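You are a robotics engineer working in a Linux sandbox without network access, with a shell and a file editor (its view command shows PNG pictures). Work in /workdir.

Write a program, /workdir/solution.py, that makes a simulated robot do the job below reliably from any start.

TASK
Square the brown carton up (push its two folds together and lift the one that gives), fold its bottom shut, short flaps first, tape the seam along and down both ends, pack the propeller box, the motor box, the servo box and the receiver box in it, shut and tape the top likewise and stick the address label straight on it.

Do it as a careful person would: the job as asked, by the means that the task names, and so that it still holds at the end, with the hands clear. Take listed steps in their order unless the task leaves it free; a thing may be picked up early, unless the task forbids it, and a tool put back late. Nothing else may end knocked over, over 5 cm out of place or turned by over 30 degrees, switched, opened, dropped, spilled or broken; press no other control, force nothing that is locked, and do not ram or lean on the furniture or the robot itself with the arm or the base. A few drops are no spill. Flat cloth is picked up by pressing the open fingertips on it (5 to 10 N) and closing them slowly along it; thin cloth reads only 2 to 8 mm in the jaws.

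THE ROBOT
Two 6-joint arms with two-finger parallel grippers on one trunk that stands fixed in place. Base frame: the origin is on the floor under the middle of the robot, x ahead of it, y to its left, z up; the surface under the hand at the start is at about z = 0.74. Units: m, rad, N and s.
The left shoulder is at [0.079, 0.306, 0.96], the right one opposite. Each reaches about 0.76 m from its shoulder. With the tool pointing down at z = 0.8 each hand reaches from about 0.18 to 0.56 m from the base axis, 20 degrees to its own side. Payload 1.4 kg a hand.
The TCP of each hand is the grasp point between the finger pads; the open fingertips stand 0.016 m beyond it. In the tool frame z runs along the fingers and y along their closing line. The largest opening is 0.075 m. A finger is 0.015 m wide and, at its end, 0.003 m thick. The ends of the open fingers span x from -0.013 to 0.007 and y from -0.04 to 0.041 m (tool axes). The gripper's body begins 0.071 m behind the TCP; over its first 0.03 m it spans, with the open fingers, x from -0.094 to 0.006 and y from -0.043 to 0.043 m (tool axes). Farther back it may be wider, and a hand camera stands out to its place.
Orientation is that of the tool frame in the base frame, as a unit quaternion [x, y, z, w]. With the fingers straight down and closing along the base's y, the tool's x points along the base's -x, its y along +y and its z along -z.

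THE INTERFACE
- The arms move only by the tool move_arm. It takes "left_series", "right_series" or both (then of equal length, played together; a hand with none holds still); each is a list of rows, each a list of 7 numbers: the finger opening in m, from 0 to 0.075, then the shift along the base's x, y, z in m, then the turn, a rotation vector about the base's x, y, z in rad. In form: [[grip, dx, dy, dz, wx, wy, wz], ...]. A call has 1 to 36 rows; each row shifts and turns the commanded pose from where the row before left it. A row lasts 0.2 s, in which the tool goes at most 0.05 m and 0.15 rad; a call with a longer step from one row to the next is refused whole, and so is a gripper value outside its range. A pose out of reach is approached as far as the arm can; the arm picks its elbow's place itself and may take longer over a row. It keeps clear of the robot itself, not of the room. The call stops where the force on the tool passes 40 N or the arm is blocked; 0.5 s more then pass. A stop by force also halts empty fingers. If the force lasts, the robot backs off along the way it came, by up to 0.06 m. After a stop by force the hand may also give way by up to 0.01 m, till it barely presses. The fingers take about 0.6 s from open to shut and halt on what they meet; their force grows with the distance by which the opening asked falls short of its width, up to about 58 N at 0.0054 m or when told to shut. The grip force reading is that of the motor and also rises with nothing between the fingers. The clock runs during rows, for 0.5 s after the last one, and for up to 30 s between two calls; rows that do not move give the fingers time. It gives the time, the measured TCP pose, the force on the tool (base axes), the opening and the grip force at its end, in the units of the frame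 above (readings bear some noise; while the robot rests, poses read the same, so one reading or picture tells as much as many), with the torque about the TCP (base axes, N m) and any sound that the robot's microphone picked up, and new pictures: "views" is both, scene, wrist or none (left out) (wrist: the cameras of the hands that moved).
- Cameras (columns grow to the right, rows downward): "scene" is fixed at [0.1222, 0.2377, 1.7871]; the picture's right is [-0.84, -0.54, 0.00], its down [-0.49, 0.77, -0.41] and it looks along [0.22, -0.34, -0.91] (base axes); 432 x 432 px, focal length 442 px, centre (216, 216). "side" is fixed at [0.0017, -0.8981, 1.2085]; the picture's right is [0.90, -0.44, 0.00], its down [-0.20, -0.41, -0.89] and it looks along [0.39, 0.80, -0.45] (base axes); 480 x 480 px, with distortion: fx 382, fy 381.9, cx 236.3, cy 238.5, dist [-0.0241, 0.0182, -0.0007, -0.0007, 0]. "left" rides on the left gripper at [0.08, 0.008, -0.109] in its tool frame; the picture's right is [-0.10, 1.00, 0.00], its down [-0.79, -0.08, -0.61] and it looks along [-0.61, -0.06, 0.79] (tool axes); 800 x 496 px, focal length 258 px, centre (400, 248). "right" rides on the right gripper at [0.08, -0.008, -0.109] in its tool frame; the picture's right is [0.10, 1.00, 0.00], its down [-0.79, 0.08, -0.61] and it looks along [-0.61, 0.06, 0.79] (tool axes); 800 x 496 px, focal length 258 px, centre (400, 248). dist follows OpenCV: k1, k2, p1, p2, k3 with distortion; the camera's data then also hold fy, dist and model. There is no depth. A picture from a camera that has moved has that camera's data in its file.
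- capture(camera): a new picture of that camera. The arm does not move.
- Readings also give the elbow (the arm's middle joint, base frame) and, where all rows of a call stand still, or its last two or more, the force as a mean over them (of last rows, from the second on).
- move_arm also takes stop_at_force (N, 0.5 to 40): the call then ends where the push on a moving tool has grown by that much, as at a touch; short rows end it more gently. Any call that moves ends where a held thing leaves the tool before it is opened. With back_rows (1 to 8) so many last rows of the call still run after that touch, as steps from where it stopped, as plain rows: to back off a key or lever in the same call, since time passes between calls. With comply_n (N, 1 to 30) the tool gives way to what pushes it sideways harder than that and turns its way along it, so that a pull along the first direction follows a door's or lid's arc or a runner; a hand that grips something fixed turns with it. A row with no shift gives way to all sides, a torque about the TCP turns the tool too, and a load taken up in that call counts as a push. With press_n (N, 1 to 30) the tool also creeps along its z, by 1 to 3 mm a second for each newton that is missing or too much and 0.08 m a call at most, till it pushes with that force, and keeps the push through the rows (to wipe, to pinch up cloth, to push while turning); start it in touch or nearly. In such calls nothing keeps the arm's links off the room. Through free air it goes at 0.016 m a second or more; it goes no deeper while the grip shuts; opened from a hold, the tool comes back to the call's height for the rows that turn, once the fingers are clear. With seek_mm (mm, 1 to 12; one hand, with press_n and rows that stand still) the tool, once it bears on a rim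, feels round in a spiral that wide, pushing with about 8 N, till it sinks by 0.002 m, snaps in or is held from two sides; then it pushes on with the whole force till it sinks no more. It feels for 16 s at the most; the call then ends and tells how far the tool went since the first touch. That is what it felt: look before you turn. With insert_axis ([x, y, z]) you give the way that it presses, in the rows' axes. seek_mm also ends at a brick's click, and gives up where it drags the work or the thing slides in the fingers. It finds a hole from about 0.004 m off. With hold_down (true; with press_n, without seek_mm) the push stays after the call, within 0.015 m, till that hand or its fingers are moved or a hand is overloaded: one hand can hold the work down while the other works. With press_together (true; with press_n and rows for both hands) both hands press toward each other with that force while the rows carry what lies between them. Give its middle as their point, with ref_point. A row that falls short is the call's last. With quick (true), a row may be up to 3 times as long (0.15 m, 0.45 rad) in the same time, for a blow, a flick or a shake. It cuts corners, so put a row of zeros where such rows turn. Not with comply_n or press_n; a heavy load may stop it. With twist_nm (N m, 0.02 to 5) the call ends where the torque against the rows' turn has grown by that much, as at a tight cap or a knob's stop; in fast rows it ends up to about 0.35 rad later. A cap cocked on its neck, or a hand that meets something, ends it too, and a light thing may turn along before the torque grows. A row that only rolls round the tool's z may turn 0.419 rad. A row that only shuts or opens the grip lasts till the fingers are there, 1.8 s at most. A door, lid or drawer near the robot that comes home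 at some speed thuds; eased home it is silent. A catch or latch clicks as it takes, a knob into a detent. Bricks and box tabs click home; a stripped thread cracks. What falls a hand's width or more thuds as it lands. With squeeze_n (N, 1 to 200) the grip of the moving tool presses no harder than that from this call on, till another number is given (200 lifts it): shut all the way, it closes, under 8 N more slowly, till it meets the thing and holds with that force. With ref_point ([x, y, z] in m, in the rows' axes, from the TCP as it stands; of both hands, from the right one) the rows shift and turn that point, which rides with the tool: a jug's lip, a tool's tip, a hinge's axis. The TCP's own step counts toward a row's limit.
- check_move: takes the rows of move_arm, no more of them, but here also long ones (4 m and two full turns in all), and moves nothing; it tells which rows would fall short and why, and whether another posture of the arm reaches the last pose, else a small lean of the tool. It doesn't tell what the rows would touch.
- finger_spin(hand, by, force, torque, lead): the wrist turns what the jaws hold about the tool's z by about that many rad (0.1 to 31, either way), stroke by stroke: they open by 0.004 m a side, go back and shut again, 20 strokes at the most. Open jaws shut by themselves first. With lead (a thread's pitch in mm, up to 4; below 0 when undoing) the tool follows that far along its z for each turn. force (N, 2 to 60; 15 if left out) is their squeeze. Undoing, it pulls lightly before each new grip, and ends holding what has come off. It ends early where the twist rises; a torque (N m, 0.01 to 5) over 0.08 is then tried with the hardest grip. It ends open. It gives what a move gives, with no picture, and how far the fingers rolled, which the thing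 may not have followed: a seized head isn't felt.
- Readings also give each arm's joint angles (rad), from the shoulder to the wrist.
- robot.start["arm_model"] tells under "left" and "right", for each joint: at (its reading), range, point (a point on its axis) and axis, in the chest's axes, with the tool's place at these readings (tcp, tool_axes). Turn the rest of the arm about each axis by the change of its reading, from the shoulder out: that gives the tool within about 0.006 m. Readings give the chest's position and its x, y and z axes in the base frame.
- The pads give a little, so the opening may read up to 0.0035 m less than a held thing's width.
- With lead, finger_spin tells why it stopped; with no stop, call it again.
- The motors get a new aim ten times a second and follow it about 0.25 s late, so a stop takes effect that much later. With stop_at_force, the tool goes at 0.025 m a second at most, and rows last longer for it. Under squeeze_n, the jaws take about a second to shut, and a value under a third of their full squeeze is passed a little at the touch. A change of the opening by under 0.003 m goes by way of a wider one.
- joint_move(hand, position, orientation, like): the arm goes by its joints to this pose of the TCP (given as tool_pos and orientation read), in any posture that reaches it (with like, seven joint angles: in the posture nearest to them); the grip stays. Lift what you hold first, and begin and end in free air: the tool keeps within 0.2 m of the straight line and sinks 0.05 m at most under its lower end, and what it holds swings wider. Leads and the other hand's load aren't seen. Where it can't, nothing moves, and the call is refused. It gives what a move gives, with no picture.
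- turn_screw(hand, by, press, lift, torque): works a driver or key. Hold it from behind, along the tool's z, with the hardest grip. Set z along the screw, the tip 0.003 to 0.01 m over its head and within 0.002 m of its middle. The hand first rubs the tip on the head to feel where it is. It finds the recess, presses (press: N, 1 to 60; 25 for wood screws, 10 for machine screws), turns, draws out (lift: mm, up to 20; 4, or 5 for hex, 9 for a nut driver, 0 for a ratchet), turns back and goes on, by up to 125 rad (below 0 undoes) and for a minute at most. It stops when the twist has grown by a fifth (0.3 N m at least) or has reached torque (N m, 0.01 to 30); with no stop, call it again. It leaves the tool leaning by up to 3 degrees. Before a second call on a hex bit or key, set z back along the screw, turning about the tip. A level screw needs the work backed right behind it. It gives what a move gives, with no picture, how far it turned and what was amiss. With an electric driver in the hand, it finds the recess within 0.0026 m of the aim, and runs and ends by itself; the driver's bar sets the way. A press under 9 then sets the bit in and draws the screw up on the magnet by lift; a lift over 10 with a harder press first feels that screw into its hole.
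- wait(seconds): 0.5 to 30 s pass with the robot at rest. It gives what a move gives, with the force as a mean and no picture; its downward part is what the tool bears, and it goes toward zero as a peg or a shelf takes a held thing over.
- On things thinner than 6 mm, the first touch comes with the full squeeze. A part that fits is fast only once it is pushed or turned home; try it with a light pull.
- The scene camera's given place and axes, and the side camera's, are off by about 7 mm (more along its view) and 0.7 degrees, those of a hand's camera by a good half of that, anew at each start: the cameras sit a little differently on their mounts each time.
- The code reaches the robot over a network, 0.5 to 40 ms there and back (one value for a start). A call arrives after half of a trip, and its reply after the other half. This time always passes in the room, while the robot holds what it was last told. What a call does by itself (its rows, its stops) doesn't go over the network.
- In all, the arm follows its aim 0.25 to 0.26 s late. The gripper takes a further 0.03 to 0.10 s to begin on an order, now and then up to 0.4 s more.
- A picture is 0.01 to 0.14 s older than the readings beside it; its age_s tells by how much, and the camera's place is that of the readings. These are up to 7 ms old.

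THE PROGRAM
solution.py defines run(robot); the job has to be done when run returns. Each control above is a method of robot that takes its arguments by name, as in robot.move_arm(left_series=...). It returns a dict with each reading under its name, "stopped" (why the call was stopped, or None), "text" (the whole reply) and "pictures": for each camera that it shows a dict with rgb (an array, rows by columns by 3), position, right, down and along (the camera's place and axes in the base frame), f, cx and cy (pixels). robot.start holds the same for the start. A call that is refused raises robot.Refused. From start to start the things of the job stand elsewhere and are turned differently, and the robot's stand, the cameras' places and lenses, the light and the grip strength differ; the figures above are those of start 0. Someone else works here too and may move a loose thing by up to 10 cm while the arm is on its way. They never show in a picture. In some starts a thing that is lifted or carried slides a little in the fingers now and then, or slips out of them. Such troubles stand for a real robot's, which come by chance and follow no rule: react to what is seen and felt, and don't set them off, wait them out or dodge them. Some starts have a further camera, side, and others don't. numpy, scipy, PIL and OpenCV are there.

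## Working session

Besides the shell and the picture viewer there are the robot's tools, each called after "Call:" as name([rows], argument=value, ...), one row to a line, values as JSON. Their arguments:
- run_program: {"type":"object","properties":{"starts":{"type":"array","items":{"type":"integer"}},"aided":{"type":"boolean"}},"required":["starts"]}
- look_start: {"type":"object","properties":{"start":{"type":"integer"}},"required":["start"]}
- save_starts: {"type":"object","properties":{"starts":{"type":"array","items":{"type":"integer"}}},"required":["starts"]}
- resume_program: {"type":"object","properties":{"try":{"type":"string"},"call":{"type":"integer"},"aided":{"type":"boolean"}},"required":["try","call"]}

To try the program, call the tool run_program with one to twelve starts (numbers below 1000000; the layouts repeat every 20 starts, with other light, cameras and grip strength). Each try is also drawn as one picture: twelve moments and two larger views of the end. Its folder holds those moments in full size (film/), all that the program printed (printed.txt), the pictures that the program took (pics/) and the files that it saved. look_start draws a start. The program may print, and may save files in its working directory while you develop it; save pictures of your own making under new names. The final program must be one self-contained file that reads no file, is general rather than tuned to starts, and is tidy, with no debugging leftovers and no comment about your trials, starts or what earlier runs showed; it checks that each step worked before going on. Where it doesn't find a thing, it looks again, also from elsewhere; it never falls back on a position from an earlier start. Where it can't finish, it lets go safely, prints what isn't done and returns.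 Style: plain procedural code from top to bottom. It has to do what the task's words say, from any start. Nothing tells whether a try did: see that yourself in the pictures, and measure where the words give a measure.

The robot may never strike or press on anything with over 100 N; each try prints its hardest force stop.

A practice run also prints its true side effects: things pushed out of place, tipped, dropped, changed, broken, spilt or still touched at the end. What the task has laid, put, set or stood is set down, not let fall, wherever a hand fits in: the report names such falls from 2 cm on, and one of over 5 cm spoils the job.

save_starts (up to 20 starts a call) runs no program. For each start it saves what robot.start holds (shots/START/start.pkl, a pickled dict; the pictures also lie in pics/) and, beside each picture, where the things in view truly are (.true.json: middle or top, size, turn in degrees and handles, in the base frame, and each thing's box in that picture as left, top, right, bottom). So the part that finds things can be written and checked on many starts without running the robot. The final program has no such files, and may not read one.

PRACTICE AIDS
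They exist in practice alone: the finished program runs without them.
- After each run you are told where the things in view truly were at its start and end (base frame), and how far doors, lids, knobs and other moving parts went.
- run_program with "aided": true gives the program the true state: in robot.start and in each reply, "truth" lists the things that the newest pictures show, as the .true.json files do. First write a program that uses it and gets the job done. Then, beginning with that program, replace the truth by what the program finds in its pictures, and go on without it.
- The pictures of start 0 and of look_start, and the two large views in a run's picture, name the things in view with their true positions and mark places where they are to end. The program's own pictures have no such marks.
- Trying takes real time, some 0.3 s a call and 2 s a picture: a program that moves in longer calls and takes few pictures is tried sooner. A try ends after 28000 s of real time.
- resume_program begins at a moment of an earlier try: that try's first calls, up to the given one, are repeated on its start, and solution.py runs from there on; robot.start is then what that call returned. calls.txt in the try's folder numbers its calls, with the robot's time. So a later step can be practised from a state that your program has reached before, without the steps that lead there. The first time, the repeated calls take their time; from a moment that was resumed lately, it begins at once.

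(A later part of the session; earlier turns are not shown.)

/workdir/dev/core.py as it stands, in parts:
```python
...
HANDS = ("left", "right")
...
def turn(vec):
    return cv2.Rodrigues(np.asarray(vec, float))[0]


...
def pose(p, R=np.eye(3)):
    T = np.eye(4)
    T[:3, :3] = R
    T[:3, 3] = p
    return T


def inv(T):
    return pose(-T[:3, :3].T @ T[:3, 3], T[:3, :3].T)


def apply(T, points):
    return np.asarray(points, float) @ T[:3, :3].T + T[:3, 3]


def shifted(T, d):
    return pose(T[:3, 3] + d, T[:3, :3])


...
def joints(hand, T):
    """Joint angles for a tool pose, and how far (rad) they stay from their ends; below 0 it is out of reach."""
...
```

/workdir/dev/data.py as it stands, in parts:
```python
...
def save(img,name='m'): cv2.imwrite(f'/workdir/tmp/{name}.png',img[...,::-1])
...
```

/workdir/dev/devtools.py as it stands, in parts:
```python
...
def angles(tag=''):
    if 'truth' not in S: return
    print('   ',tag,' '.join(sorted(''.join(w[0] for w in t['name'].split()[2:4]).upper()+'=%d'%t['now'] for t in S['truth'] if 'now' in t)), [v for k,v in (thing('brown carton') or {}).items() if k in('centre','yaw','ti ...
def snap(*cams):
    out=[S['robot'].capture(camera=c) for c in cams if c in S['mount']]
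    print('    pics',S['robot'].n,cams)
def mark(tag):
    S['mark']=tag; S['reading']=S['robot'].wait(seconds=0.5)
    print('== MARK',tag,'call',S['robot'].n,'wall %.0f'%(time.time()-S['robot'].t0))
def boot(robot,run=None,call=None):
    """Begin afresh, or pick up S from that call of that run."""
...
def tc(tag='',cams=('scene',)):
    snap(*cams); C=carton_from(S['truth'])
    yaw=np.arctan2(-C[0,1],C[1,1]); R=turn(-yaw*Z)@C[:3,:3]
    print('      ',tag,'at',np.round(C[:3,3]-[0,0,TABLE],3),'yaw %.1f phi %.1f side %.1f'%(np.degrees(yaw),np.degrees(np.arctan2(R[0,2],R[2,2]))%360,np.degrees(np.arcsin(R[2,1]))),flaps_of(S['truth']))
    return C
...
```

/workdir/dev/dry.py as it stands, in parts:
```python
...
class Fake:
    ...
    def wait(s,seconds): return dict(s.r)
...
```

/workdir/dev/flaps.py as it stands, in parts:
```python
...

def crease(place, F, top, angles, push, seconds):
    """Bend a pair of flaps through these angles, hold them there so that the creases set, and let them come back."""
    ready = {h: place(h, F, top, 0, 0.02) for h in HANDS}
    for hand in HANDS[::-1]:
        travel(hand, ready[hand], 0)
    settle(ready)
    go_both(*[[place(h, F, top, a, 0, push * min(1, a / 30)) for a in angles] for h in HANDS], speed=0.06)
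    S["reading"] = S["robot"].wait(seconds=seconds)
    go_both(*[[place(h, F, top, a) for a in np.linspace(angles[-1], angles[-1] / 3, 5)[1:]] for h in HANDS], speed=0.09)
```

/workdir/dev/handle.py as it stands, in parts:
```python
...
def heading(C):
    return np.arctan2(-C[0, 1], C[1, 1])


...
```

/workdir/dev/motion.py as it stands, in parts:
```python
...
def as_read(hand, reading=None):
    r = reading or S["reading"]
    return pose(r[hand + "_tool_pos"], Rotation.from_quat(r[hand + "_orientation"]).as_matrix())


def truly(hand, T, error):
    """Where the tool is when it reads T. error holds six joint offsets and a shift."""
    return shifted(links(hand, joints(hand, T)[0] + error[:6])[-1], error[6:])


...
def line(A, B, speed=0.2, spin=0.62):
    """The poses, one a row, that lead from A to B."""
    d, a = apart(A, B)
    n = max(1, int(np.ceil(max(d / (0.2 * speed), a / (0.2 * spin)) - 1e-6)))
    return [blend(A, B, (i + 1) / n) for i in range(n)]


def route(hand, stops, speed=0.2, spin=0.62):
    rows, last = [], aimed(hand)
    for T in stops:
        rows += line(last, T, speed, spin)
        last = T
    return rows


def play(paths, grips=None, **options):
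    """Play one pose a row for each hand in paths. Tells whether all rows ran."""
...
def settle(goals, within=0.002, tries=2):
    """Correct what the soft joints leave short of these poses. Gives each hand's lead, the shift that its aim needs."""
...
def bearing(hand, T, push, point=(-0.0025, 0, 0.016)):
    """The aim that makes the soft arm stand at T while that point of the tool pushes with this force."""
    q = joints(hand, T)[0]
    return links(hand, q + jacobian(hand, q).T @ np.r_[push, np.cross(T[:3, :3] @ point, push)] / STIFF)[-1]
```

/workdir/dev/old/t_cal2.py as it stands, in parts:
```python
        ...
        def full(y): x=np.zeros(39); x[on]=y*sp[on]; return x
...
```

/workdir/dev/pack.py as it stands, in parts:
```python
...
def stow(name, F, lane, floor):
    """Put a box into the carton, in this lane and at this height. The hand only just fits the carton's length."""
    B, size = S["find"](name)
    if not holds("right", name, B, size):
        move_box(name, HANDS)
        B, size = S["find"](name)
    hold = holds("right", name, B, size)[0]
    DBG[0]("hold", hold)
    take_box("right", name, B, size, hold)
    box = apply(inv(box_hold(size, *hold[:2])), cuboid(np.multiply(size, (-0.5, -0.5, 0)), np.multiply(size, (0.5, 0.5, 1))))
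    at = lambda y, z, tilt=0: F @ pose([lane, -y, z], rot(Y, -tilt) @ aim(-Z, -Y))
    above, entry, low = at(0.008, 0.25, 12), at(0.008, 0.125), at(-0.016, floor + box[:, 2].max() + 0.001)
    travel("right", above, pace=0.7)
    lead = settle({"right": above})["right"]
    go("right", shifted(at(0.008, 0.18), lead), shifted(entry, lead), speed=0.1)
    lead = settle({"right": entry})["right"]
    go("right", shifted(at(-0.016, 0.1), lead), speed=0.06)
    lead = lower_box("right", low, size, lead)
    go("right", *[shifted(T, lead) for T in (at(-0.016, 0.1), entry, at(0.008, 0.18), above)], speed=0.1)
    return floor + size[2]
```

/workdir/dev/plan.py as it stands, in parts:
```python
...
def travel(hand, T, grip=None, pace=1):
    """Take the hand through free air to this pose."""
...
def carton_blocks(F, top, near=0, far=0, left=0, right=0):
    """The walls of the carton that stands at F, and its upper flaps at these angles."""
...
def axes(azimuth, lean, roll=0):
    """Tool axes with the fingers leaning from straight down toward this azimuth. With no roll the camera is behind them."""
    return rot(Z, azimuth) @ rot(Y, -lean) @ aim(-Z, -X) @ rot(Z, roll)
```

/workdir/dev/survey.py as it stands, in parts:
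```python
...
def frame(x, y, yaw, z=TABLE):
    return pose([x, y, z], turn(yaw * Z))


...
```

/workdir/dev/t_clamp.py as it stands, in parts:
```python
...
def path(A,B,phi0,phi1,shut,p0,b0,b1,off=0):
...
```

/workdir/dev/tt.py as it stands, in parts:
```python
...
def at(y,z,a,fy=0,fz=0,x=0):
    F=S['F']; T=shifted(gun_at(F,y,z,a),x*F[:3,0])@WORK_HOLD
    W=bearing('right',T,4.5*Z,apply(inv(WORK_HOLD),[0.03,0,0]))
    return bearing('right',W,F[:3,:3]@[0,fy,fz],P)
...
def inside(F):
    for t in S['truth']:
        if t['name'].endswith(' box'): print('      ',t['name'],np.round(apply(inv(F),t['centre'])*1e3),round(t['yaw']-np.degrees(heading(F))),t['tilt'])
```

View /workdir/tmp/m.png

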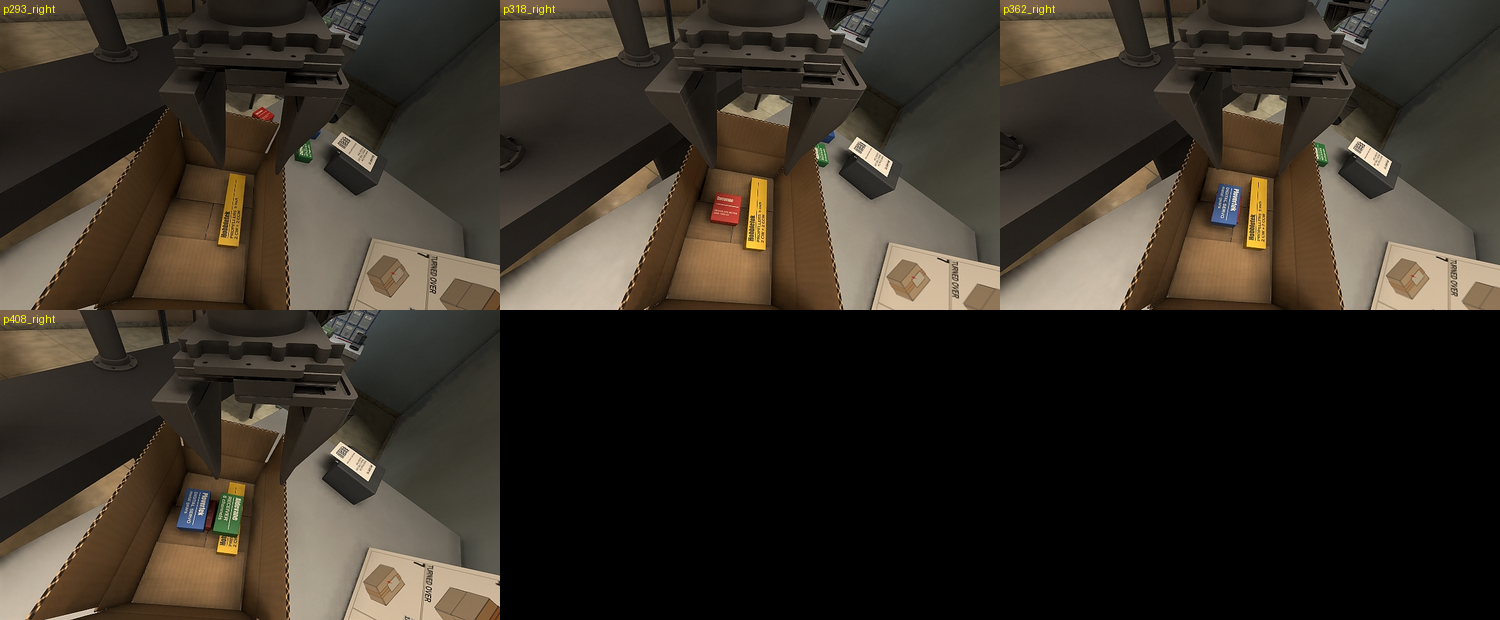

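```bash
cd /workdir; python3 - <<'EOF'
s=open('/workdir/dev/pack.py').read()
s=s.replace("at = lambda y, z, tilt=0: F @","tilt = 0 if lane < 0 else 10 if floor < 0.02 else 5\n    at = lambda y, z, tilt=tilt: F @")
s=s.replace("at(-0.016, floor + box[:, 2].max() + 0.001)","at(-0.014, floor + box[:, 2].max() + 0.0003 * tilt + 0.001)").replace("at(-0.016,","at(-0.014,")
open('/workdir/dev/pack.py','w').write(s)
s=open('/workdir/dev/flaps.py').read()
s=s[:s.index("def crease")]+'''def lying_pose(F, top, height, push=0):
    """The right hand lies across both short flaps: its fingertips on the left one, its heel on the right one."""
    return bearing("right", F @ tip([-0.033, 0.062, top + 0.004 + height], axes(90, 44, 180)), -push * Z, (-0.045, 0, -0.02))


def to_flap(hand, place, F, top):
    ready = place(hand, F, top, 0, 0.02)
    travel(hand, ready, 0)
    settle({hand: ready})


def bend(place, F, top, push, speed=0.06, **angles):
    """Take each hand named through its flap's angles."""
    paths = {h: route(h, [place(h, F, top, a, 0, push * min(1, a / 30)) for a in angles[h]], speed) for h in angles}
    play(paths)


def fold_short(F, top, most):
    """Bend the short flaps in, beyond flat as far as there is room, so that their creases set."""
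    for hand in HANDS[::-1]:
        to_flap(hand, short_pose, F, top)
    bend(short_pose, F, top, 3, **{h: np.linspace(0, most[h], 10) for h in HANDS})
    S["reading"] = S["robot"].wait(seconds=10)
    bend(short_pose, F, top, 0, 0.09, **{h: np.linspace(most[h], 45, 5)[1:] for h in HANDS})
    S["world"]["carton"] = carton_blocks(F, top, 0, 0, 60, 60)


def fold_long(F, top):
    """Fold the long flaps over the short ones, which the right hand keeps down till the first long flap does."""
    to_flap("left", long_pose, F, top)
    above = lying_pose(F, top, 0.1)
    travel("right", above, 0)
    lead = settle({"right": above})["right"]
    go("right", shifted(lying_pose(F, top, 0.05), lead), shifted(lying_pose(F, top, 0, 3), lead), speed=0.05)
    DBG[0]("lying")
    bend(long_pose, F, top, 5, left=(0, 10, 20, 35, 55))
    DBG[0]("half")
    go("right", lying_pose(F, top, 0.01), above, speed=0.08)
    bend(long_pose, F, top, 5, left=(70, 90))
    DBG[0]("far")
    S["world"]["carton"] = carton_blocks(F, top, 0, 90, 90, 90)
    to_flap("right", long_pose, F, top)
    bend(long_pose, F, top, 5, right=(0, 10, 20, 35, 50, 70, 90))
    DBG[0]("both")
    S["reading"] = S["robot"].wait(seconds=25)
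    bend(long_pose, F, top, 0, 0.09, **{h: (75, 60, 45, 30) for h in HANDS})
    S["world"]["carton"] = carton_blocks(F, top, 50, 50, 90, 90)
'''
open('/workdir/dev/flaps.py','w').write(s)
s=open('/workdir/dev/tt.py').read()
s+='''
def standing(tag,top,*flaps):
    C=tc(tag); F=S['F']=frame(*C[:2,3],heading(C)); S['world']['carton']=carton_blocks(F,top,*flaps); return F
'''
open('/workdir/dev/tt.py','w').write(s)
EOF
cat > solution.py <<'EOF'
import sys; sys.path.insert(0,'/workdir/dev')
from tt import *
def run(robot):
    boot(robot,'056',410); robot=S['robot']; robot.quiet=True; top=0.1045
    F=standing('packed',top)
    DBG[0]=lambda *a: tc(str(a),('side','scene'))
    fold_short(F,top,dict(left=100,right=135)); mark('short')
    F=standing('short',top,0,0,60,60); inside(F)
    fold_long(F,top); mark('long')
    F=standing('long',top,50,50,90,90); snap('side')
EOF
python3 dev/dry.py 056 410
```

```text
   tight travel to_flap fold_long {'right room': '(-0.004, 33)', 'right gun': '(-0.004, 33)', 'right label feeder': '(-0.004, 33)', 'right table': '(-0.004, 33)'}
   tight bend fold_long run {'right room': '(0.006, 33)', 'right gun': '(0.006, 33)', 'right label feeder': '(0.006, 33)', 'right table': '(0.006, 33)'}
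dry run ok, t = 708.1
```

Call:
resume_program(try="056_start2", call=410, aided=true)

```text
start 2: the program crashed; ended at 725 s after 26 calls; force stops 0; side effects: none; picture: runs/057_start2/film.png
truly, at the start (base frame, m): brown carton middle [0.401, -0.038, 0.742], turned -103.0 degrees; propeller box middle [0.577, -0.165, 0.757], turned -105.0 degrees; brown carton inside top [0.357, -0.029, 0.828], turned -103.0 degrees; motor box middle [0.305, 0.18, 0.76], turned 82.0 degrees; servo box middle [0.456, 0.267, 0.758], turned -66.0 degrees; receiver box middle [0.465, 0.155, 0.753], turned 115.0 degrees; address label middle [0.581, 0.193, 0.815], turned -103.0 degrees; brown carton back bottom flap middle [0.272, -0.184, 0.752], turned to 0.0 degrees (shut 90.0, open 0.0); brown carton back wall middle [0.364, -0.204, 0.752], turned to 178.0 degrees (shut 90.0, open 0.0); brown carton front bottom flap middle [0.309, -0.018, 0.742], turned to 0.0 degrees (shut 90.0, open 0.0); brown carton right bottom flap middle [0.268, -0.219, 0.745], turned to -0.0 degrees (shut 90.0, open 0.0); brown carton left bottom flap middle [0.321, 0.016, 0.749], turned to 0.0 degrees (shut 90.0, open 0.0); brown carton right wall middle [0.356, -0.239, 0.745], turned to 2.0 degrees (shut 90.0, open 0.0); brown carton left wall middle [0.409, -0.004, 0.749], turned to 2.0 degrees (shut 90.0, open 0.0); brown carton back top flap middle [0.455, -0.225, 0.752], turned to 0.0 degrees (shut 90.0, open 0.0); brown carton front top flap middle [0.493, -0.059, 0.742], turned to 0.0 degrees (shut 90.0, open 0.0)
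truly, at the end (base frame, m): brown carton middle [0.383, -0.11, 0.792], turned -45.0 degrees; propeller box middle [0.335, -0.126, 0.764], turned 135.0 degrees; motor box middle [0.298, -0.178, 0.771], turned 137.0 degrees; servo box middle [0.297, -0.181, 0.815], turned -42.0 degrees; receiver box middle [0.333, -0.134, 0.794], turned -45.0 degrees; address label middle [0.581, 0.193, 0.815], turned -103.0 degrees; brown carton front top flap middle [0.383, -0.11, 0.886], turned to 0.6 degrees (shut 90.0, open 0.0); brown carton left top flap middle [0.263, -0.111, 0.865], turned to 54.0 degrees (shut 90.0, open 0.0); brown carton back top flap middle [0.265, -0.237, 0.886], turned to 0.1 degrees (shut 90.0, open 0.0); brown carton left wall middle [0.238, -0.087, 0.792], turned to 87.8 degrees (shut 90.0, open 0.0); brown carton back wall middle [0.264, -0.237, 0.792], turned to 92.2 degrees (shut 90.0, open 0.0); brown carton right top flap middle [0.379, -0.231, 0.849], turned to 76.7 degrees (shut 90.0, open 0.0); brown carton back bottom flap middle [0.295, -0.207, 0.742], turned to 90.0 degrees (shut 90.0, open 0.0); brown carton right bottom flap middle [0.378, -0.23, 0.745], turned to 89.7 degrees (shut 90.0, open 0.0); brown carton right wall middle [0.41, -0.26, 0.792], turned to 87.8 degrees (shut 90.0, open 0.0); label feeder middle [0.607, 0.187, 0.777], turned -103.0 degrees
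truly, parts that move: brown carton back bottom flap turns from 90 (shut) to 0 (open) degrees: 0 at the start, 0 to 90.3 on the way, 90 at the end; brown carton back wall turns from 90 (shut) to 0 (open) degrees: 178 at the start, 92.2 to 178 on the way, 92.2 at the end; brown carton front bottom flap turns from 90 (shut) to 0 (open) degrees: 0 at the start, 0 to 90.2 on the way, 90 at the end; brown carton right bottom flap turns from 90 (shut) to 0 (open) degrees: -0 at the start, -0 to 92.2 on the way, 89.7 at the end; brown carton left bottom flap turns from 90 (shut) to 0 (open) degrees: 0 at the start, 0 to 90.4 on the way, 89.7 at the end; brown carton right wall turns from 90 (shut) to 0 (open) degrees: 2 at the start, 2 to 87.8 on the way, 87.8 at the end; brown carton left wall turns from 90 (shut) to 0 (open) degrees: 2 at the start, 2 to 87.8 on the way, 87.8 at the end; brown carton back top flap turns from 90 (shut) to 0 (open) degrees: 0 at the start, 0 to 0.8 on the way, 0.1 at the end
Traceback (most recent call last):
  File "solution.py", line 9, in run
    fold_long(F,top); mark('long')
    ~~~~~~~~~^^^^^^^
  File "/workdir/dev/flaps.py", line 72, in fold_long
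    to_flap("right", long_pose, F, top)
    ~~~~~~~^^^^^^^^^^^^^^^^^^^^^^^^^^^^
  File "/workdir/dev/flaps.py", line 38, in to_flap
    travel(hand, ready, 0)
    ~~~~~~^^^^^^^^^^^^^^^^
  File "/workdir/dev/plan.py", line 97, in travel
    raise Trouble(f"the {hand} hand was stopped on its way")
motion.Trouble: the right hand was stopped on its way
```

```bash
cd /workdir; dev/V 3 480 side:60,80,420,400
```

```text
resumed; off by [array([ 0.3, -0.1,  0. ]), array([-0.7,  0.4, -0.2])]
       packed at [ 0.367 -0.155  0.052] yaw 25.6 phi 0.1 side -0.0 BB=90 BW=92 RB=90 RW=88
== MARK short call 418 wall 28
       short at [ 0.366 -0.153  0.052] yaw 25.3 phi 0.1 side -0.1 BB=90 BW=92 FB=90 FT=-2 LT=54 LW=88 RB=90 RT=77 RW=88
       propeller box [42. 26. 24.] 90 0
       motor box [-21.  15.  31.] 92 90
       servo box [-24.  14.  75.] -87 5
       receiver box [35. 20. 54.] -90 0
       ('lying',) at [ 0.364 -0.149  0.052] yaw 24.6 phi 0.1 side -0.0 BB=90 BW=92 FB=90 FT=-2 LT=82 LW=88 RB=90 RT=92 RW=88
       ('half',) at [ 0.329 -0.168  0.052] yaw 42.7 phi 0.1 side -0.1 BB=90 BW=92 FB=90 LT=82 LW=88 RB=90 RT=93
       ('far',) at [ 0.324 -0.174  0.052] yaw 45.7 phi 0.1 side -0.1 BB=90 BW=92 FB=90 LT=54 LW=88 RB=90 RT=77
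#436 t=724.7 R e=[-10   3   1] a=12.7 F=[2 0 1] g=0.0  {'right hand out of reach, approached as far as the arm can': "row 22 (row 22: the arm would meet the robot's body; short by 0.005 m and 0.105 rad)"}
(1440, 426)
```

View /workdir/tmp/m.png

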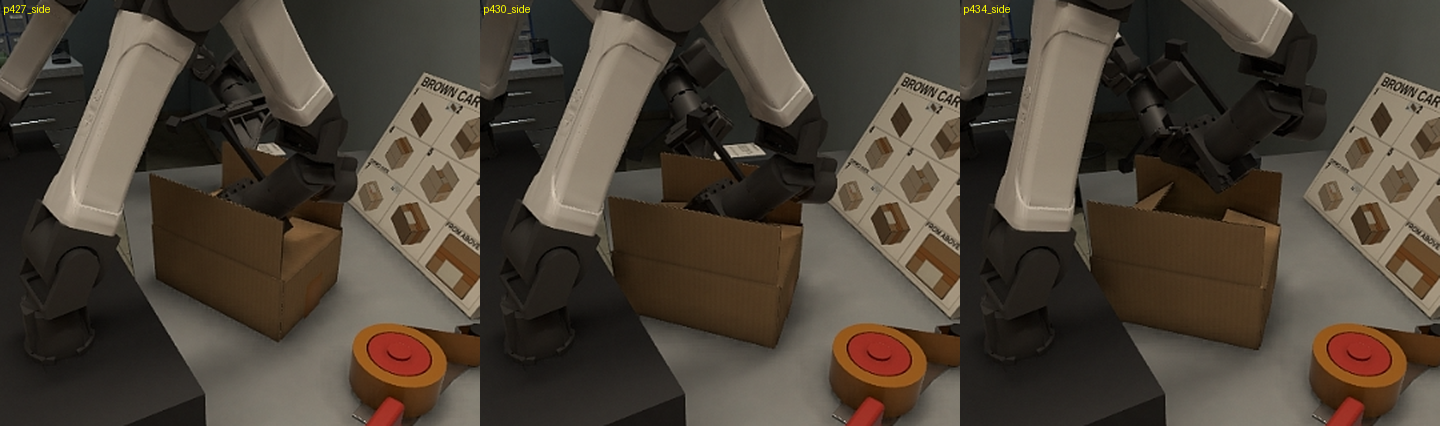

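```bash
cd /workdir; ls runs/057_start2 runs/057_start2/film; head -c 600 runs/057_start2/calls.txt; python3 - <<'EOF'
import pickle,glob
for run in ('056','057'):
    f=open(glob.glob(f'/workdir/runs/{run}*')[0]+'/log.pkl','rb')
    while True:
        try: e=pickle.load(f)
        except EOFError: break
        if 'truth' in e[3] and e[0]>=400 and e[0]<420:
            print(run,e[0],e[1],[(t['name'][:3],t['centre'],t['yaw'],t['tilt']) for t in e[3]['truth'] if t['name'].endswith(' box')])
EOF
```

```text
runs/057_start2:
calls.txt
film
film.png
log.pkl
log.txt
p411_scene.png
p419_scene.png
p427_side.png
p428_scene.png
p430_side.png
p431_scene.png
p434_side.png
p435_scene.png
pics
printed.txt
solution.py

runs/057_start2/film:
00_396s.png
01_419s.png
02_466s.png
03_491s.png
04_519s.png
05_576s.png
06_607s.png
07_672s.png
08_698s.png
09_712s.png
10_718s.png
11_725s.png
1 2.8 s move_arm
2 2.8 s capture
3 8.5 s move_arm
4 8.5 s capture
5 10.8 s move_arm
6 10.8 s capture
7 14.2 s move_arm
8 14.2 s capture
9 16.8 s move_arm
10 16.8 s capture
11 23.6 s move_arm
12 23.7 s capture
13 25.3 s move_arm
14 25.3 s capture
15 27.7 s move_arm
16 27.7 s capture
17 29.9 s move_arm
18 29.9 s capture
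19 35.5 s move_arm
20 40.7 s move_arm
21 40.8 s capture
22 46.0 s move_arm
23 46.0 s capture
24 48.7 s move_arm
25 48.7 s capture
26 51.3 s move_arm
27 51.3 s capture
28 54.1 s move_arm
29 54.1 s capture
30 57.4 s move_arm
31 57.4 s capture
32 64.1 s move_arm
33 64.1 s capture
34056 400 move_arm [('pro', [0.39, -0.114, 0.764], 117.0, 0), ('mot', [0.337, -0.147, 0.766], 26.0, 5), ('ser', [0.337, -0.154, 0.803], -64.0, 5), ('rec', [0.386, -0.122, 0.836], -63.0, 1)]
056 401 move_arm [('pro', [0.39, -0.114, 0.764], 117.0, 0), ('mot', [0.337, -0.147, 0.766], 26.0, 5), ('ser', [0.337, -0.154, 0.803], -64.0, 5), ('rec', [0.388, -0.122, 0.811], -64.0, 1)]
056 402 move_arm [('pro', [0.39, -0.114, 0.764], 117.0, 0), ('mot', [0.337, -0.147, 0.766], 26.0, 5), ('ser', [0.337, -0.154, 0.803], -64.0, 5), ('rec', [0.39, -0.122, 0.809], -64.0, 1)]
056 403 move_arm [('pro', [0.39, -0.114, 0.764], 117.0, 0), ('mot', [0.337, -0.147, 0.766], 26.0, 5), ('ser', [0.337, -0.154, 0.803], -64.0, 5), ('rec', [0.389, -0.122, 0.809], -64.0, 1)]
056 404 move_arm [('pro', [0.39, -0.114, 0.764], 117.0, 0), ('mot', [0.337, -0.147, 0.766], 26.0, 5), ('ser', [0.337, -0.154, 0.803], -64.0, 5), ('rec', [0.383, -0.126, 0.801], -64.0, 2)]
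056 405 move_arm [('pro', [0.39, -0.114, 0.764], 117.0, 0), ('mot', [0.337, -0.147, 0.766], 26.0, 5), ('ser', [0.335, -0.157, 0.803], -61.0, 5), ('rec', [0.385, -0.125, 0.794], -64.0, 0)]
056 406 move_arm [('pro', [0.393, -0.113, 0.764], 116.0, 0), ('mot', [0.339, -0.146, 0.766], 26.0, 5), ('ser', [0.337, -0.155, 0.803], -61.0, 5), ('rec', [0.388, -0.124, 0.794], -65.0, 0)]
056 407 capture [('pro', [0.393, -0.113, 0.764], 116.0, 0), ('mot', [0.339, -0.146, 0.766], 26.0, 5), ('ser', [0.337, -0.155, 0.803], -61.0, 5), ('rec', [0.388, -0.124, 0.794], -65.0, 0)]
056 408 capture [('pro', [0.393, -0.113, 0.764], 116.0, 0), ('mot', [0.339, -0.146, 0.766], 26.0, 5), ('ser', [0.337, -0.155, 0.803], -61.0, 5), ('rec', [0.388, -0.124, 0.794], -65.0, 0)]
056 409 move_arm [('pro', [0.393, -0.113, 0.764], 116.0, 0), ('mot', [0.339, -0.146, 0.766], 26.0, 5), ('ser', [0.337, -0.155, 0.803], -61.0, 5), ('rec', [0.388, -0.124, 0.794], -65.0, 0)]
056 410 wait [('pro', [0.393, -0.113, 0.764], 116.0, 0), ('mot', [0.339, -0.146, 0.766], 26.0, 5), ('ser', [0.337, -0.155, 0.803], -61.0, 5), ('rec', [0.388, -0.124, 0.794], -65.0, 0)]
057 410 start [('pro', [0.393, -0.113, 0.764], 116.0, 0), ('mot', [0.341, -0.148, 0.772], 117.0, 90), ('ser', [0.338, -0.15, 0.816], -62.0, 5), ('rec', [0.389, -0.121, 0.794], -65.0, 0)]
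057 411 capture [('pro', [0.393, -0.113, 0.764], 116.0, 0), ('mot', [0.341, -0.148, 0.772], 117.0, 90), ('ser', [0.338, -0.15, 0.816], -62.0, 5), ('rec', [0.389, -0.121, 0.794], -65.0, 0)]
057 412 move_arm [('pro', [0.393, -0.113, 0.764], 116.0, 0), ('mot', [0.341, -0.148, 0.772], 117.0, 90), ('ser', [0.338, -0.15, 0.816], -62.0, 5), ('rec', [0.389, -0.121, 0.794], -65.0, 0)]
057 413 move_arm [('pro', [0.393, -0.113, 0.764], 116.0, 0), ('mot', [0.341, -0.148, 0.772], 117.0, 90), ('ser', [0.338, -0.15, 0.816], -62.0, 5), ('rec', [0.389, -0.121, 0.794], -65.0, 0)]
057 414 move_arm [('pro', [0.393, -0.113, 0.764], 116.0, 0), ('mot', [0.341, -0.148, 0.772], 117.0, 90), ('ser', [0.338, -0.15, 0.816], -62.0, 5), ('rec', [0.389, -0.121, 0.794], -65.0, 0)]
057 415 move_arm [('pro', [0.393, -0.112, 0.764], 115.0, 0), ('mot', [0.34, -0.147, 0.771], 117.0, 90), ('ser', [0.338, -0.149, 0.815], -62.0, 5), ('rec', [0.389, -0.12, 0.794], -65.0, 0)]
057 416 wait [('pro', [0.393, -0.112, 0.764], 115.0, 0), ('mot', [0.341, -0.148, 0.772], 116.0, 90), ('ser', [0.338, -0.149, 0.816], -62.0, 2), ('rec', [0.389, -0.12, 0.794], -65.0, 0)]
057 417 move_arm [('pro', [0.393, -0.112, 0.764], 115.0, 0), ('mot', [0.341, -0.148, 0.771], 117.0, 90), ('ser', [0.339, -0.151, 0.815], -62.0, 5), ('rec', [0.389, -0.12, 0.794], -65.0, 0)]
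057 418 wait [('pro', [0.393, -0.112, 0.764], 115.0, 0), ('mot', [0.341, -0.148, 0.771], 117.0, 90), ('ser', [0.339, -0.151, 0.815], -62.0, 5), ('rec', [0.389, -0.12, 0.794], -65.0, 0)]
057 419 capture [('pro', [0.393, -0.112, 0.764], 115.0, 0), ('mot', [0.341, -0.148, 0.771], 117.0, 90), ('ser', [0.339, -0.151, 0.815], -62.0, 5), ('rec', [0.389, -0.12, 0.794], -65.0, 0)]
```

```bash
cd /workdir; cat > dev/t_box.py <<'EOF'
import pickle,glob,sys
from devtools import *
run,name,lo,hi=sys.argv[1],sys.argv[2],int(sys.argv[3]),int(sys.argv[4]); h=(sys.argv[5:] or ['right'])[0]
f=open(glob.glob(f'/workdir/runs/{run}*')[0]+'/log.pkl','rb')
while True:
    try: e=pickle.load(f)
    except EOFError: break
    if 'truth' in e[3] and lo<=e[0]<=hi and e[1]!='capture':
        T=truly(h,as_read(h,e[3]),e[4]['error'][h])
        for t in e[3]['truth']:
            if t['name'].startswith(name): print(e[0],e[3]['t'],t['centre'],t['yaw'],t['tilt'],'tcp',T[:3,3].round(3),'in tool',(apply(inv(T),t['centre'])*1e3).round(),e[3][h+'_finger_gap'],np.round(e[3][h+'_force']))
EOF
cd dev; python3 t_box.py 056 motor 295 365; cd ..; python3 -c "
from PIL import Image
a=[Image.open(f'runs/057_start2/film/{n}.png') for n in ('04_519s','05_576s')]
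print(a[0].size)
m=Image.new('RGB',(a[0].width*2,a[0].height))
for i,x in enumerate(a): m.paste(x,(i*x.width,0))
m.save('tmp/m.png')"
```

```text
295 503.5 [0.305, 0.18, 0.76] 82.0 0 tcp [ 0.269 -0.506  0.978] in tool [-17. 692. 200.] 0.0482 [ 2. -1.  0.]
298 510.6 [0.305, 0.18, 0.76] 82.0 0 tcp [0.308 0.176 0.826] in tool [-15.  -2.  64.] 0.0751 [-1.  1.  1.]
299 511.5 [0.305, 0.18, 0.76] 82.0 0 tcp [0.302 0.181 0.818] in tool [-4.  1. 58.] 0.0751 [ 1.  1. -1.]
300 512.2 [0.305, 0.18, 0.76] 82.0 0 tcp [0.301 0.177 0.816] in tool [-4. -4. 56.] 0.0751 [-1.  0. -2.]
301 513.6 [0.304, 0.176, 0.76] 82.0 0 tcp [0.3   0.173 0.77 ] in tool [ 3. -4. 10.] 0.0751 [1. 3. 0.]
302 514.5 [0.304, 0.176, 0.76] 82.0 0 tcp [0.307 0.187 0.774] in tool [-4. 12. 13.] 0.0751 [-3. -5.  0.]
303 515.3 [0.304, 0.176, 0.76] 82.0 0 tcp [0.306 0.179 0.773] in tool [-3.  4. 12.] 0.0751 [-2. -6.  0.]
304 517.9 [0.305, 0.177, 0.761] 82.0 0 tcp [0.306 0.179 0.771] in tool [-2.  2. 10.] 0.0512 [-1.  1.  1.]
305 519.2 [0.305, 0.175, 0.804] 82.0 1 tcp [0.304 0.177 0.816] in tool [-0.  2. 12.] 0.0512 [-0. -0. -2.]
306 524.1 [0.348, -0.171, 0.985] 25.0 17 tcp [ 0.349 -0.175  0.99 ] in tool [-4.  0.  5.] 0.0512 [2. 1. 0.]
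307 524.8 [0.343, -0.172, 0.985] 25.0 16 tcp [ 0.344 -0.175  0.99 ] in tool [-3.  0.  5.] 0.0512 [-2. -1. -2.]
308 525.6 [0.344, -0.171, 0.985] 26.0 15 tcp [ 0.345 -0.173  0.989] in tool [-3.  1.  4.] 0.0512 [-2. -2. -2.]
309 527.5 [0.34, -0.172, 0.862] 26.0 8 tcp [ 0.341 -0.174  0.866] in tool [-2.  1.  4.] 0.0512 [-0.  0.  1.]
310 528.2 [0.346, -0.171, 0.859] 25.0 8 tcp [ 0.347 -0.173  0.863] in tool [-2.  0.  4.] 0.0512 [-2. -1. -0.]
311 529.1 [0.348, -0.169, 0.86] 25.0 9 tcp [ 0.349 -0.171  0.864] in tool [-2. -0.  4.] 0.0512 [-3. -1. -0.]
312 530.3 [0.336, -0.15, 0.837] 26.0 9 tcp [ 0.336 -0.15   0.841] in tool [-0. -0.  4.] 0.0512 [ 0. -0.  2.]
313 531.8 [0.336, -0.149, 0.788] 26.0 9 tcp [ 0.336 -0.15   0.792] in tool [-1. -0.  4.] 0.0512 [-0. -1. -0.]
314 532.5 [0.336, -0.149, 0.78] 26.0 9 tcp [ 0.337 -0.149  0.784] in tool [-0.  0.  4.] 0.0512 [0. 0. 1.]
315 533.9 [0.337, -0.147, 0.766] 26.0 5 tcp [ 0.337 -0.149  0.783] in tool [-2. -0. 17.] 0.0639 [1. 1. 1.]
316 536.8 [0.337, -0.147, 0.766] 26.0 5 tcp [ 0.349 -0.169  0.987] in tool [-25.  51. 215.] 0.0639 [ 1.  1. -2.]
319 540.5 [0.337, -0.147, 0.766] 26.0 5 tcp [ 0.268 -0.505  0.979] in tool [-49. 364. 209.] 0.0639 [-3.  2. -2.]
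320 541.5 [0.337, -0.147, 0.766] 26.0 5 tcp [ 0.268 -0.504  0.979] in tool [-45. 363. 210.] 0.0639 [-1.  2. -2.]
325 546.1 [0.337, -0.147, 0.766] 26.0 5 tcp [ 0.268 -0.504  0.98 ] in tool [-44. 363. 210.] 0.0639 [-2.  0. -0.]
326 546.8 [0.337, -0.147, 0.766] 26.0 5 tcp [ 0.268 -0.504  0.98 ] in tool [-44. 363. 210.] 0.0639 [-1.  2. -1.]
327 547.5 [0.337, -0.147, 0.766] 26.0 5 tcp [ 0.268 -0.504  0.98 ] in tool [-44. 363. 210.] 0.0639 [-2.  1. -0.]
328 549.1 [0.337, -0.147, 0.766] 26.0 5 tcp [ 0.268 -0.504  0.98 ] in tool [-44. 363. 210.] 0.0639 [-1.  1. -1.]
329 551.4 [0.337, -0.147, 0.766] 26.0 5 tcp [ 0.268 -0.504  0.98 ] in tool [-44. 363. 210.] 0.0639 [-1.  1. -0.]
330 552.7 [0.337, -0.147, 0.766] 26.0 5 tcp [ 0.268 -0.504  0.98 ] in tool [-44. 363. 210.] 0.0639 [-0.  1. -0.]
331 557.2 [0.337, -0.147, 0.766] 26.0 5 tcp [ 0.268 -0.505  0.98 ] in tool [-44. 363. 211.] 0.0639 [-0.  0.  2.]
332 557.9 [0.337, -0.147, 0.766] 26.0 5 tcp [ 0.268 -0.505  0.98 ] in tool [-44. 363. 211.] 0.0639 [ 0. -0.  1.]
333 559.2 [0.337, -0.147, 0.766] 26.0 5 tcp [ 0.268 -0.504  0.979] in tool [-44. 363. 211.] 0.0639 [0. 0. 1.]
334 560.0 [0.337, -0.147, 0.766] 26.0 5 tcp [ 0.268 -0.504  0.979] in tool [-44. 363. 211.] 0.0639 [ 0. -0.  1.]
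335 560.7 [0.337, -0.147, 0.766] 26.0 5 tcp [ 0.268 -0.504  0.979] in tool [-44. 363. 211.] 0.0639 [ 1. -0.  2.]
336 563.3 [0.337, -0.147, 0.766] 26.0 5 tcp [ 0.268 -0.504  0.979] in tool [-44. 363. 211.] 0.0639 [ 0. -0. -1.]
337 564.4 [0.337, -0.147, 0.766] 26.0 5 tcp [ 0.268 -0.504  0.979] in tool [-44. 363. 211.] 0.0639 [-1.  0.  0.]
338 567.2 [0.337, -0.147, 0.766] 26.0 5 tcp [ 0.268 -0.504  0.979] in tool [-44. 362. 211.] 0.0639 [-0.  1.  1.]
341 573.7 [0.337, -0.147, 0.766] 26.0 5 tcp [0.299 0.037 0.82 ] in tool [  54. -179.   58.] 0.066 [0. 0. 1.]
342 574.4 [0.337, -0.147, 0.766] 26.0 5 tcp [0.304 0.036 0.815] in tool [  66. -173.   51.] 0.066 [ 2.  2. -0.]
343 575.2 [0.337, -0.147, 0.766] 26.0 5 tcp [0.306 0.038 0.816] in tool [  69. -174.   50.] 0.066 [-2. -1. -2.]
344 576.5 [0.337, -0.147, 0.766] 26.0 5 tcp [0.305 0.039 0.77 ] in tool [  68. -175.    8.] 0.066 [ 0. -0.  2.]
345 577.2 [0.337, -0.147, 0.766] 26.0 5 tcp [0.304 0.035 0.764] in tool [  63. -174.    1.] 0.066 [ 2.  3. -1.]
346 578.0 [0.337, -0.147, 0.766] 26.0 5 tcp [0.305 0.038 0.766] in tool [  64. -177.    0.] 0.066 [ 3.  4. -1.]
347 580.3 [0.337, -0.147, 0.766] 26.0 5 tcp [0.304 0.039 0.766] in tool [  64. -177.    0.] 0.0417 [3. 3. 0.]
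348 581.6 [0.337, -0.147, 0.766] 26.0 5 tcp [0.306 0.041 0.813] in tool [  68. -177.   49.] 0.0417 [-0.  0. -2.]
349 588.0 [0.337, -0.147, 0.766] 26.0 5 tcp [ 0.342 -0.174  0.986] in tool [-25.  40. 217.] 0.0417 [2. 2. 1.]
350 588.7 [0.337, -0.147, 0.766] 26.0 5 tcp [ 0.348 -0.173  0.991] in tool [-29.  50. 220.] 0.0417 [-2. -1. -2.]
351 589.4 [0.337, -0.147, 0.766] 26.0 5 tcp [ 0.348 -0.172  0.991] in tool [-29.  46. 220.] 0.0417 [-2. -1. -2.]
352 591.4 [0.337, -0.147, 0.766] 26.0 5 tcp [ 0.345 -0.176  0.868] in tool [-31.  -5. 102.] 0.0417 [-0.  1. -0.]
353 592.1 [0.337, -0.147, 0.766] 26.0 5 tcp [ 0.348 -0.173  0.863] in tool [-29.  -1.  97.] 0.0417 [-3. -2. -1.]
354 592.8 [0.337, -0.147, 0.766] 26.0 5 tcp [ 0.35  -0.171  0.865] in tool [-27.   2.  99.] 0.0417 [-3. -1. -1.]
355 594.0 [0.337, -0.147, 0.766] 26.0 5 tcp [ 0.336 -0.149  0.841] in tool [-2. -2. 75.] 0.0417 [ 1. -0.  1.]
356 594.9 [0.337, -0.147, 0.766] 26.0 5 tcp [ 0.336 -0.149  0.825] in tool [-2. -1. 59.] 0.0417 [ 0. -0.  1.]
357 595.6 [0.337, -0.147, 0.766] 26.0 5 tcp [ 0.338 -0.152  0.823] in tool [-4. -1. 57.] 0.0417 [-2. -1.  0.]
358 596.3 [0.337, -0.147, 0.766] 26.0 5 tcp [ 0.335 -0.152  0.816] in tool [-4. -3. 50.] 0.0417 [-0.  0.  1.]
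359 597.7 [0.337, -0.147, 0.766] 26.0 5 tcp [ 0.336 -0.151  0.816] in tool [-3. -2. 50.] 0.054 [1. 0. 1.]
360 600.4 [0.337, -0.147, 0.766] 26.0 5 tcp [ 0.349 -0.172  0.987] in tool [-28.  50. 215.] 0.054 [ 0. -1. -1.]
363 604.1 [0.337, -0.147, 0.766] 26.0 5 tcp [ 0.27  -0.505  0.978] in tool [-47. 365. 207.] 0.054 [-2.  2. -1.]
364 605.2 [0.337, -0.147, 0.766] 26.0 5 tcp [ 0.269 -0.504  0.978] in tool [-42. 364. 208.] 0.054 [-2.  1. -2.]
(640, 400)
```

View /workdir/tmp/m.png

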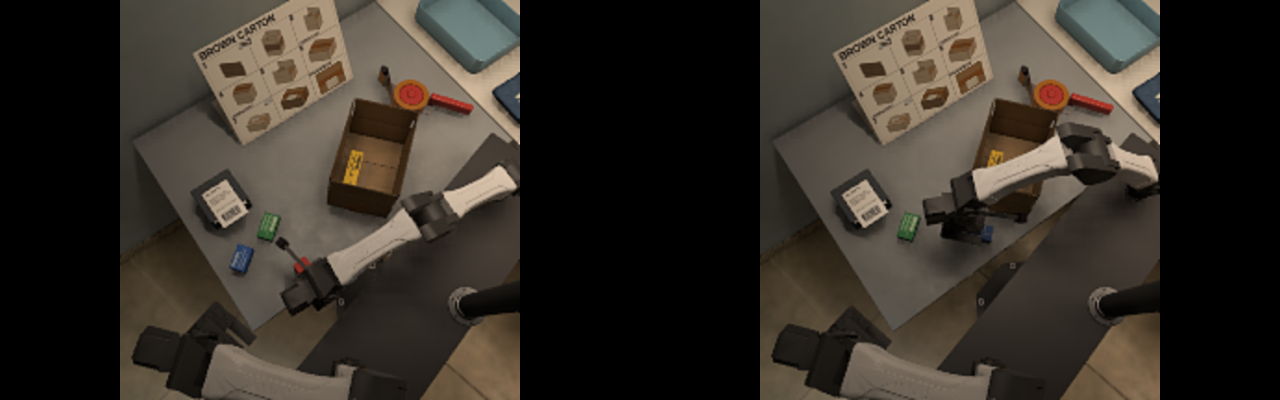

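```bash
cd /workdir/dev; cat > t_fric.py <<'EOF'
import pickle,glob,sys
from devtools import *
import matplotlib; matplotlib.use('Agg'); import matplotlib.pyplot as plt
D={h:[] for h in HANDS}
for run in sys.argv[1:]:
  f=open(glob.glob(f'/workdir/runs/{run}*')[0]+'/log.pkl','rb'); prev=None
  while True:
    try: e=pickle.load(f)
    except EOFError: break
    if e[1]=='move_arm' and not e[3]['stopped']:
        for h in HANDS:
            rows=e[2].get(h+'_series')
            if rows:
                T=e[4]['sent'][h]; qs=[joints(h,T)[0]]
                for r in rows[::-1]:
                    T=pose(T[:3,3]-r[1:4],turn(-np.array(r[4:]))@T[:3,:3]); qs.append(joints(h,T)[0])
                qs=np.array(qs[::-1]); now=joints(h,as_read(h,e[3]))[0]; before=joints(h,as_read(h,prev))[0]
                D[h].append((qs,before,now))
    if 'left_tool_pos' in e[3]: prev=e[3]
fig,ax=plt.subplots(2,6,figsize=(18,7))
for i,h in enumerate(HANDS):
    for j in range(6):
        best=None
        for d in np.arange(0.001,0.05,0.001):
            P=[]
            for qs,b,n in D[h]:
                x=b[j]
                for q in qs[:,j]: x=np.clip(x,q-d,q+d)
                P.append((qs[-1,j]-x,qs[-1,j]-n[j]))
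            P=np.array(P); c=np.mean(np.minimum(abs(P[:,0]-P[:,1]),0.02))
            if best is None or c<best[0]: best=(c,d,P)
        print(h,j,'d %.3f resid %.4f raw %.4f'%(best[1],np.median(abs(best[2][:,0]-best[2][:,1])),np.median(abs(best[2][:,1]))))
        ax[i,j].plot([q[-1,j]-b[j] for q,b,n in D[h]],best[2][:,1],'.'); ax[i,j].set_xlim(-0.15,0.15); ax[i,j].set_ylim(-0.06,0.06); ax[i,j].grid()
plt.tight_layout(); plt.savefig('/workdir/tmp/m.png',dpi=80)
EOF
python3 t_fric.py 056
```

```text
Traceback (most recent call last):
  File "/workdir/dev/t_fric.py", line 3, in <module>
    import matplotlib; matplotlib.use('Agg'); import matplotlib.pyplot as plt
    ^^^^^^^^^^^^^^^^^
ModuleNotFoundError: No module named 'matplotlib'
```

View /workdir/tmp/m.png

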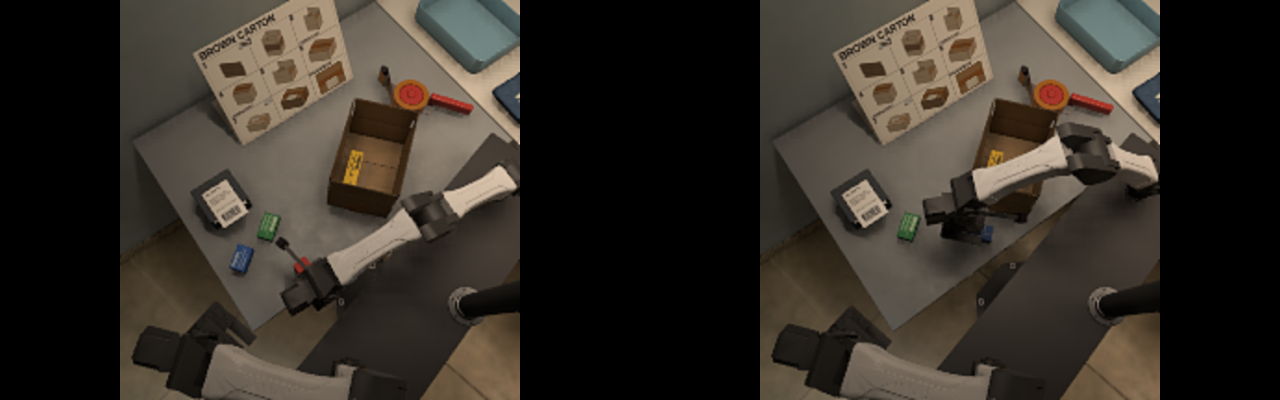

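```bash
cd /workdir/dev; python3 - <<'EOF'
s=open('t_fric.py').read()
s=s.replace("import matplotlib; matplotlib.use('Agg'); import matplotlib.pyplot as plt\n","").replace("fig,ax=plt.subplots(2,6,figsize=(18,7))","im=np.full((500,1500,3),255,np.uint8)")
s=s[:s.index("        ax[i,j].plot")]+'''        cx,cy=125+250*j,125+250*i; cv2.line(im,(cx-115,cy),(cx+115,cy),(0,0,0)); cv2.line(im,(cx,cy-115),(cx,cy+115),(0,0,0))
        for (q,b,n),p in zip(D[h],best[2]): cv2.circle(im,(int(cx+np.clip((q[-1,j]-b[j])/0.1,-1,1)*115),int(cy-np.clip(p[1]/0.04,-1,1)*115)),2,(0,0,255) if abs(n[j]-b[j])<0.001 else (255,0,0),-1)
cv2.imwrite('/workdir/tmp/m.png',im)
'''
open('t_fric.py','w').write(s)
EOF
python3 t_fric.py 056
```

```text
left 0 d 0.002 resid 0.0030 raw 0.0031
left 1 d 0.007 resid 0.0042 raw 0.0069
left 2 d 0.008 resid 0.0053 raw 0.0077
left 3 d 0.004 resid 0.0109 raw 0.0143
left 4 d 0.020 resid 0.0062 raw 0.0082
left 5 d 0.020 resid 0.0034 raw 0.0127
right 0 d 0.004 resid 0.0026 raw 0.0033
right 1 d 0.020 resid 0.0091 raw 0.0186
right 2 d 0.044 resid 0.0233 raw 0.0301
right 3 d 0.029 resid 0.0186 raw 0.0316
right 4 d 0.021 resid 0.0055 raw 0.0149
right 5 d 0.018 resid 0.0040 raw 0.0121
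```

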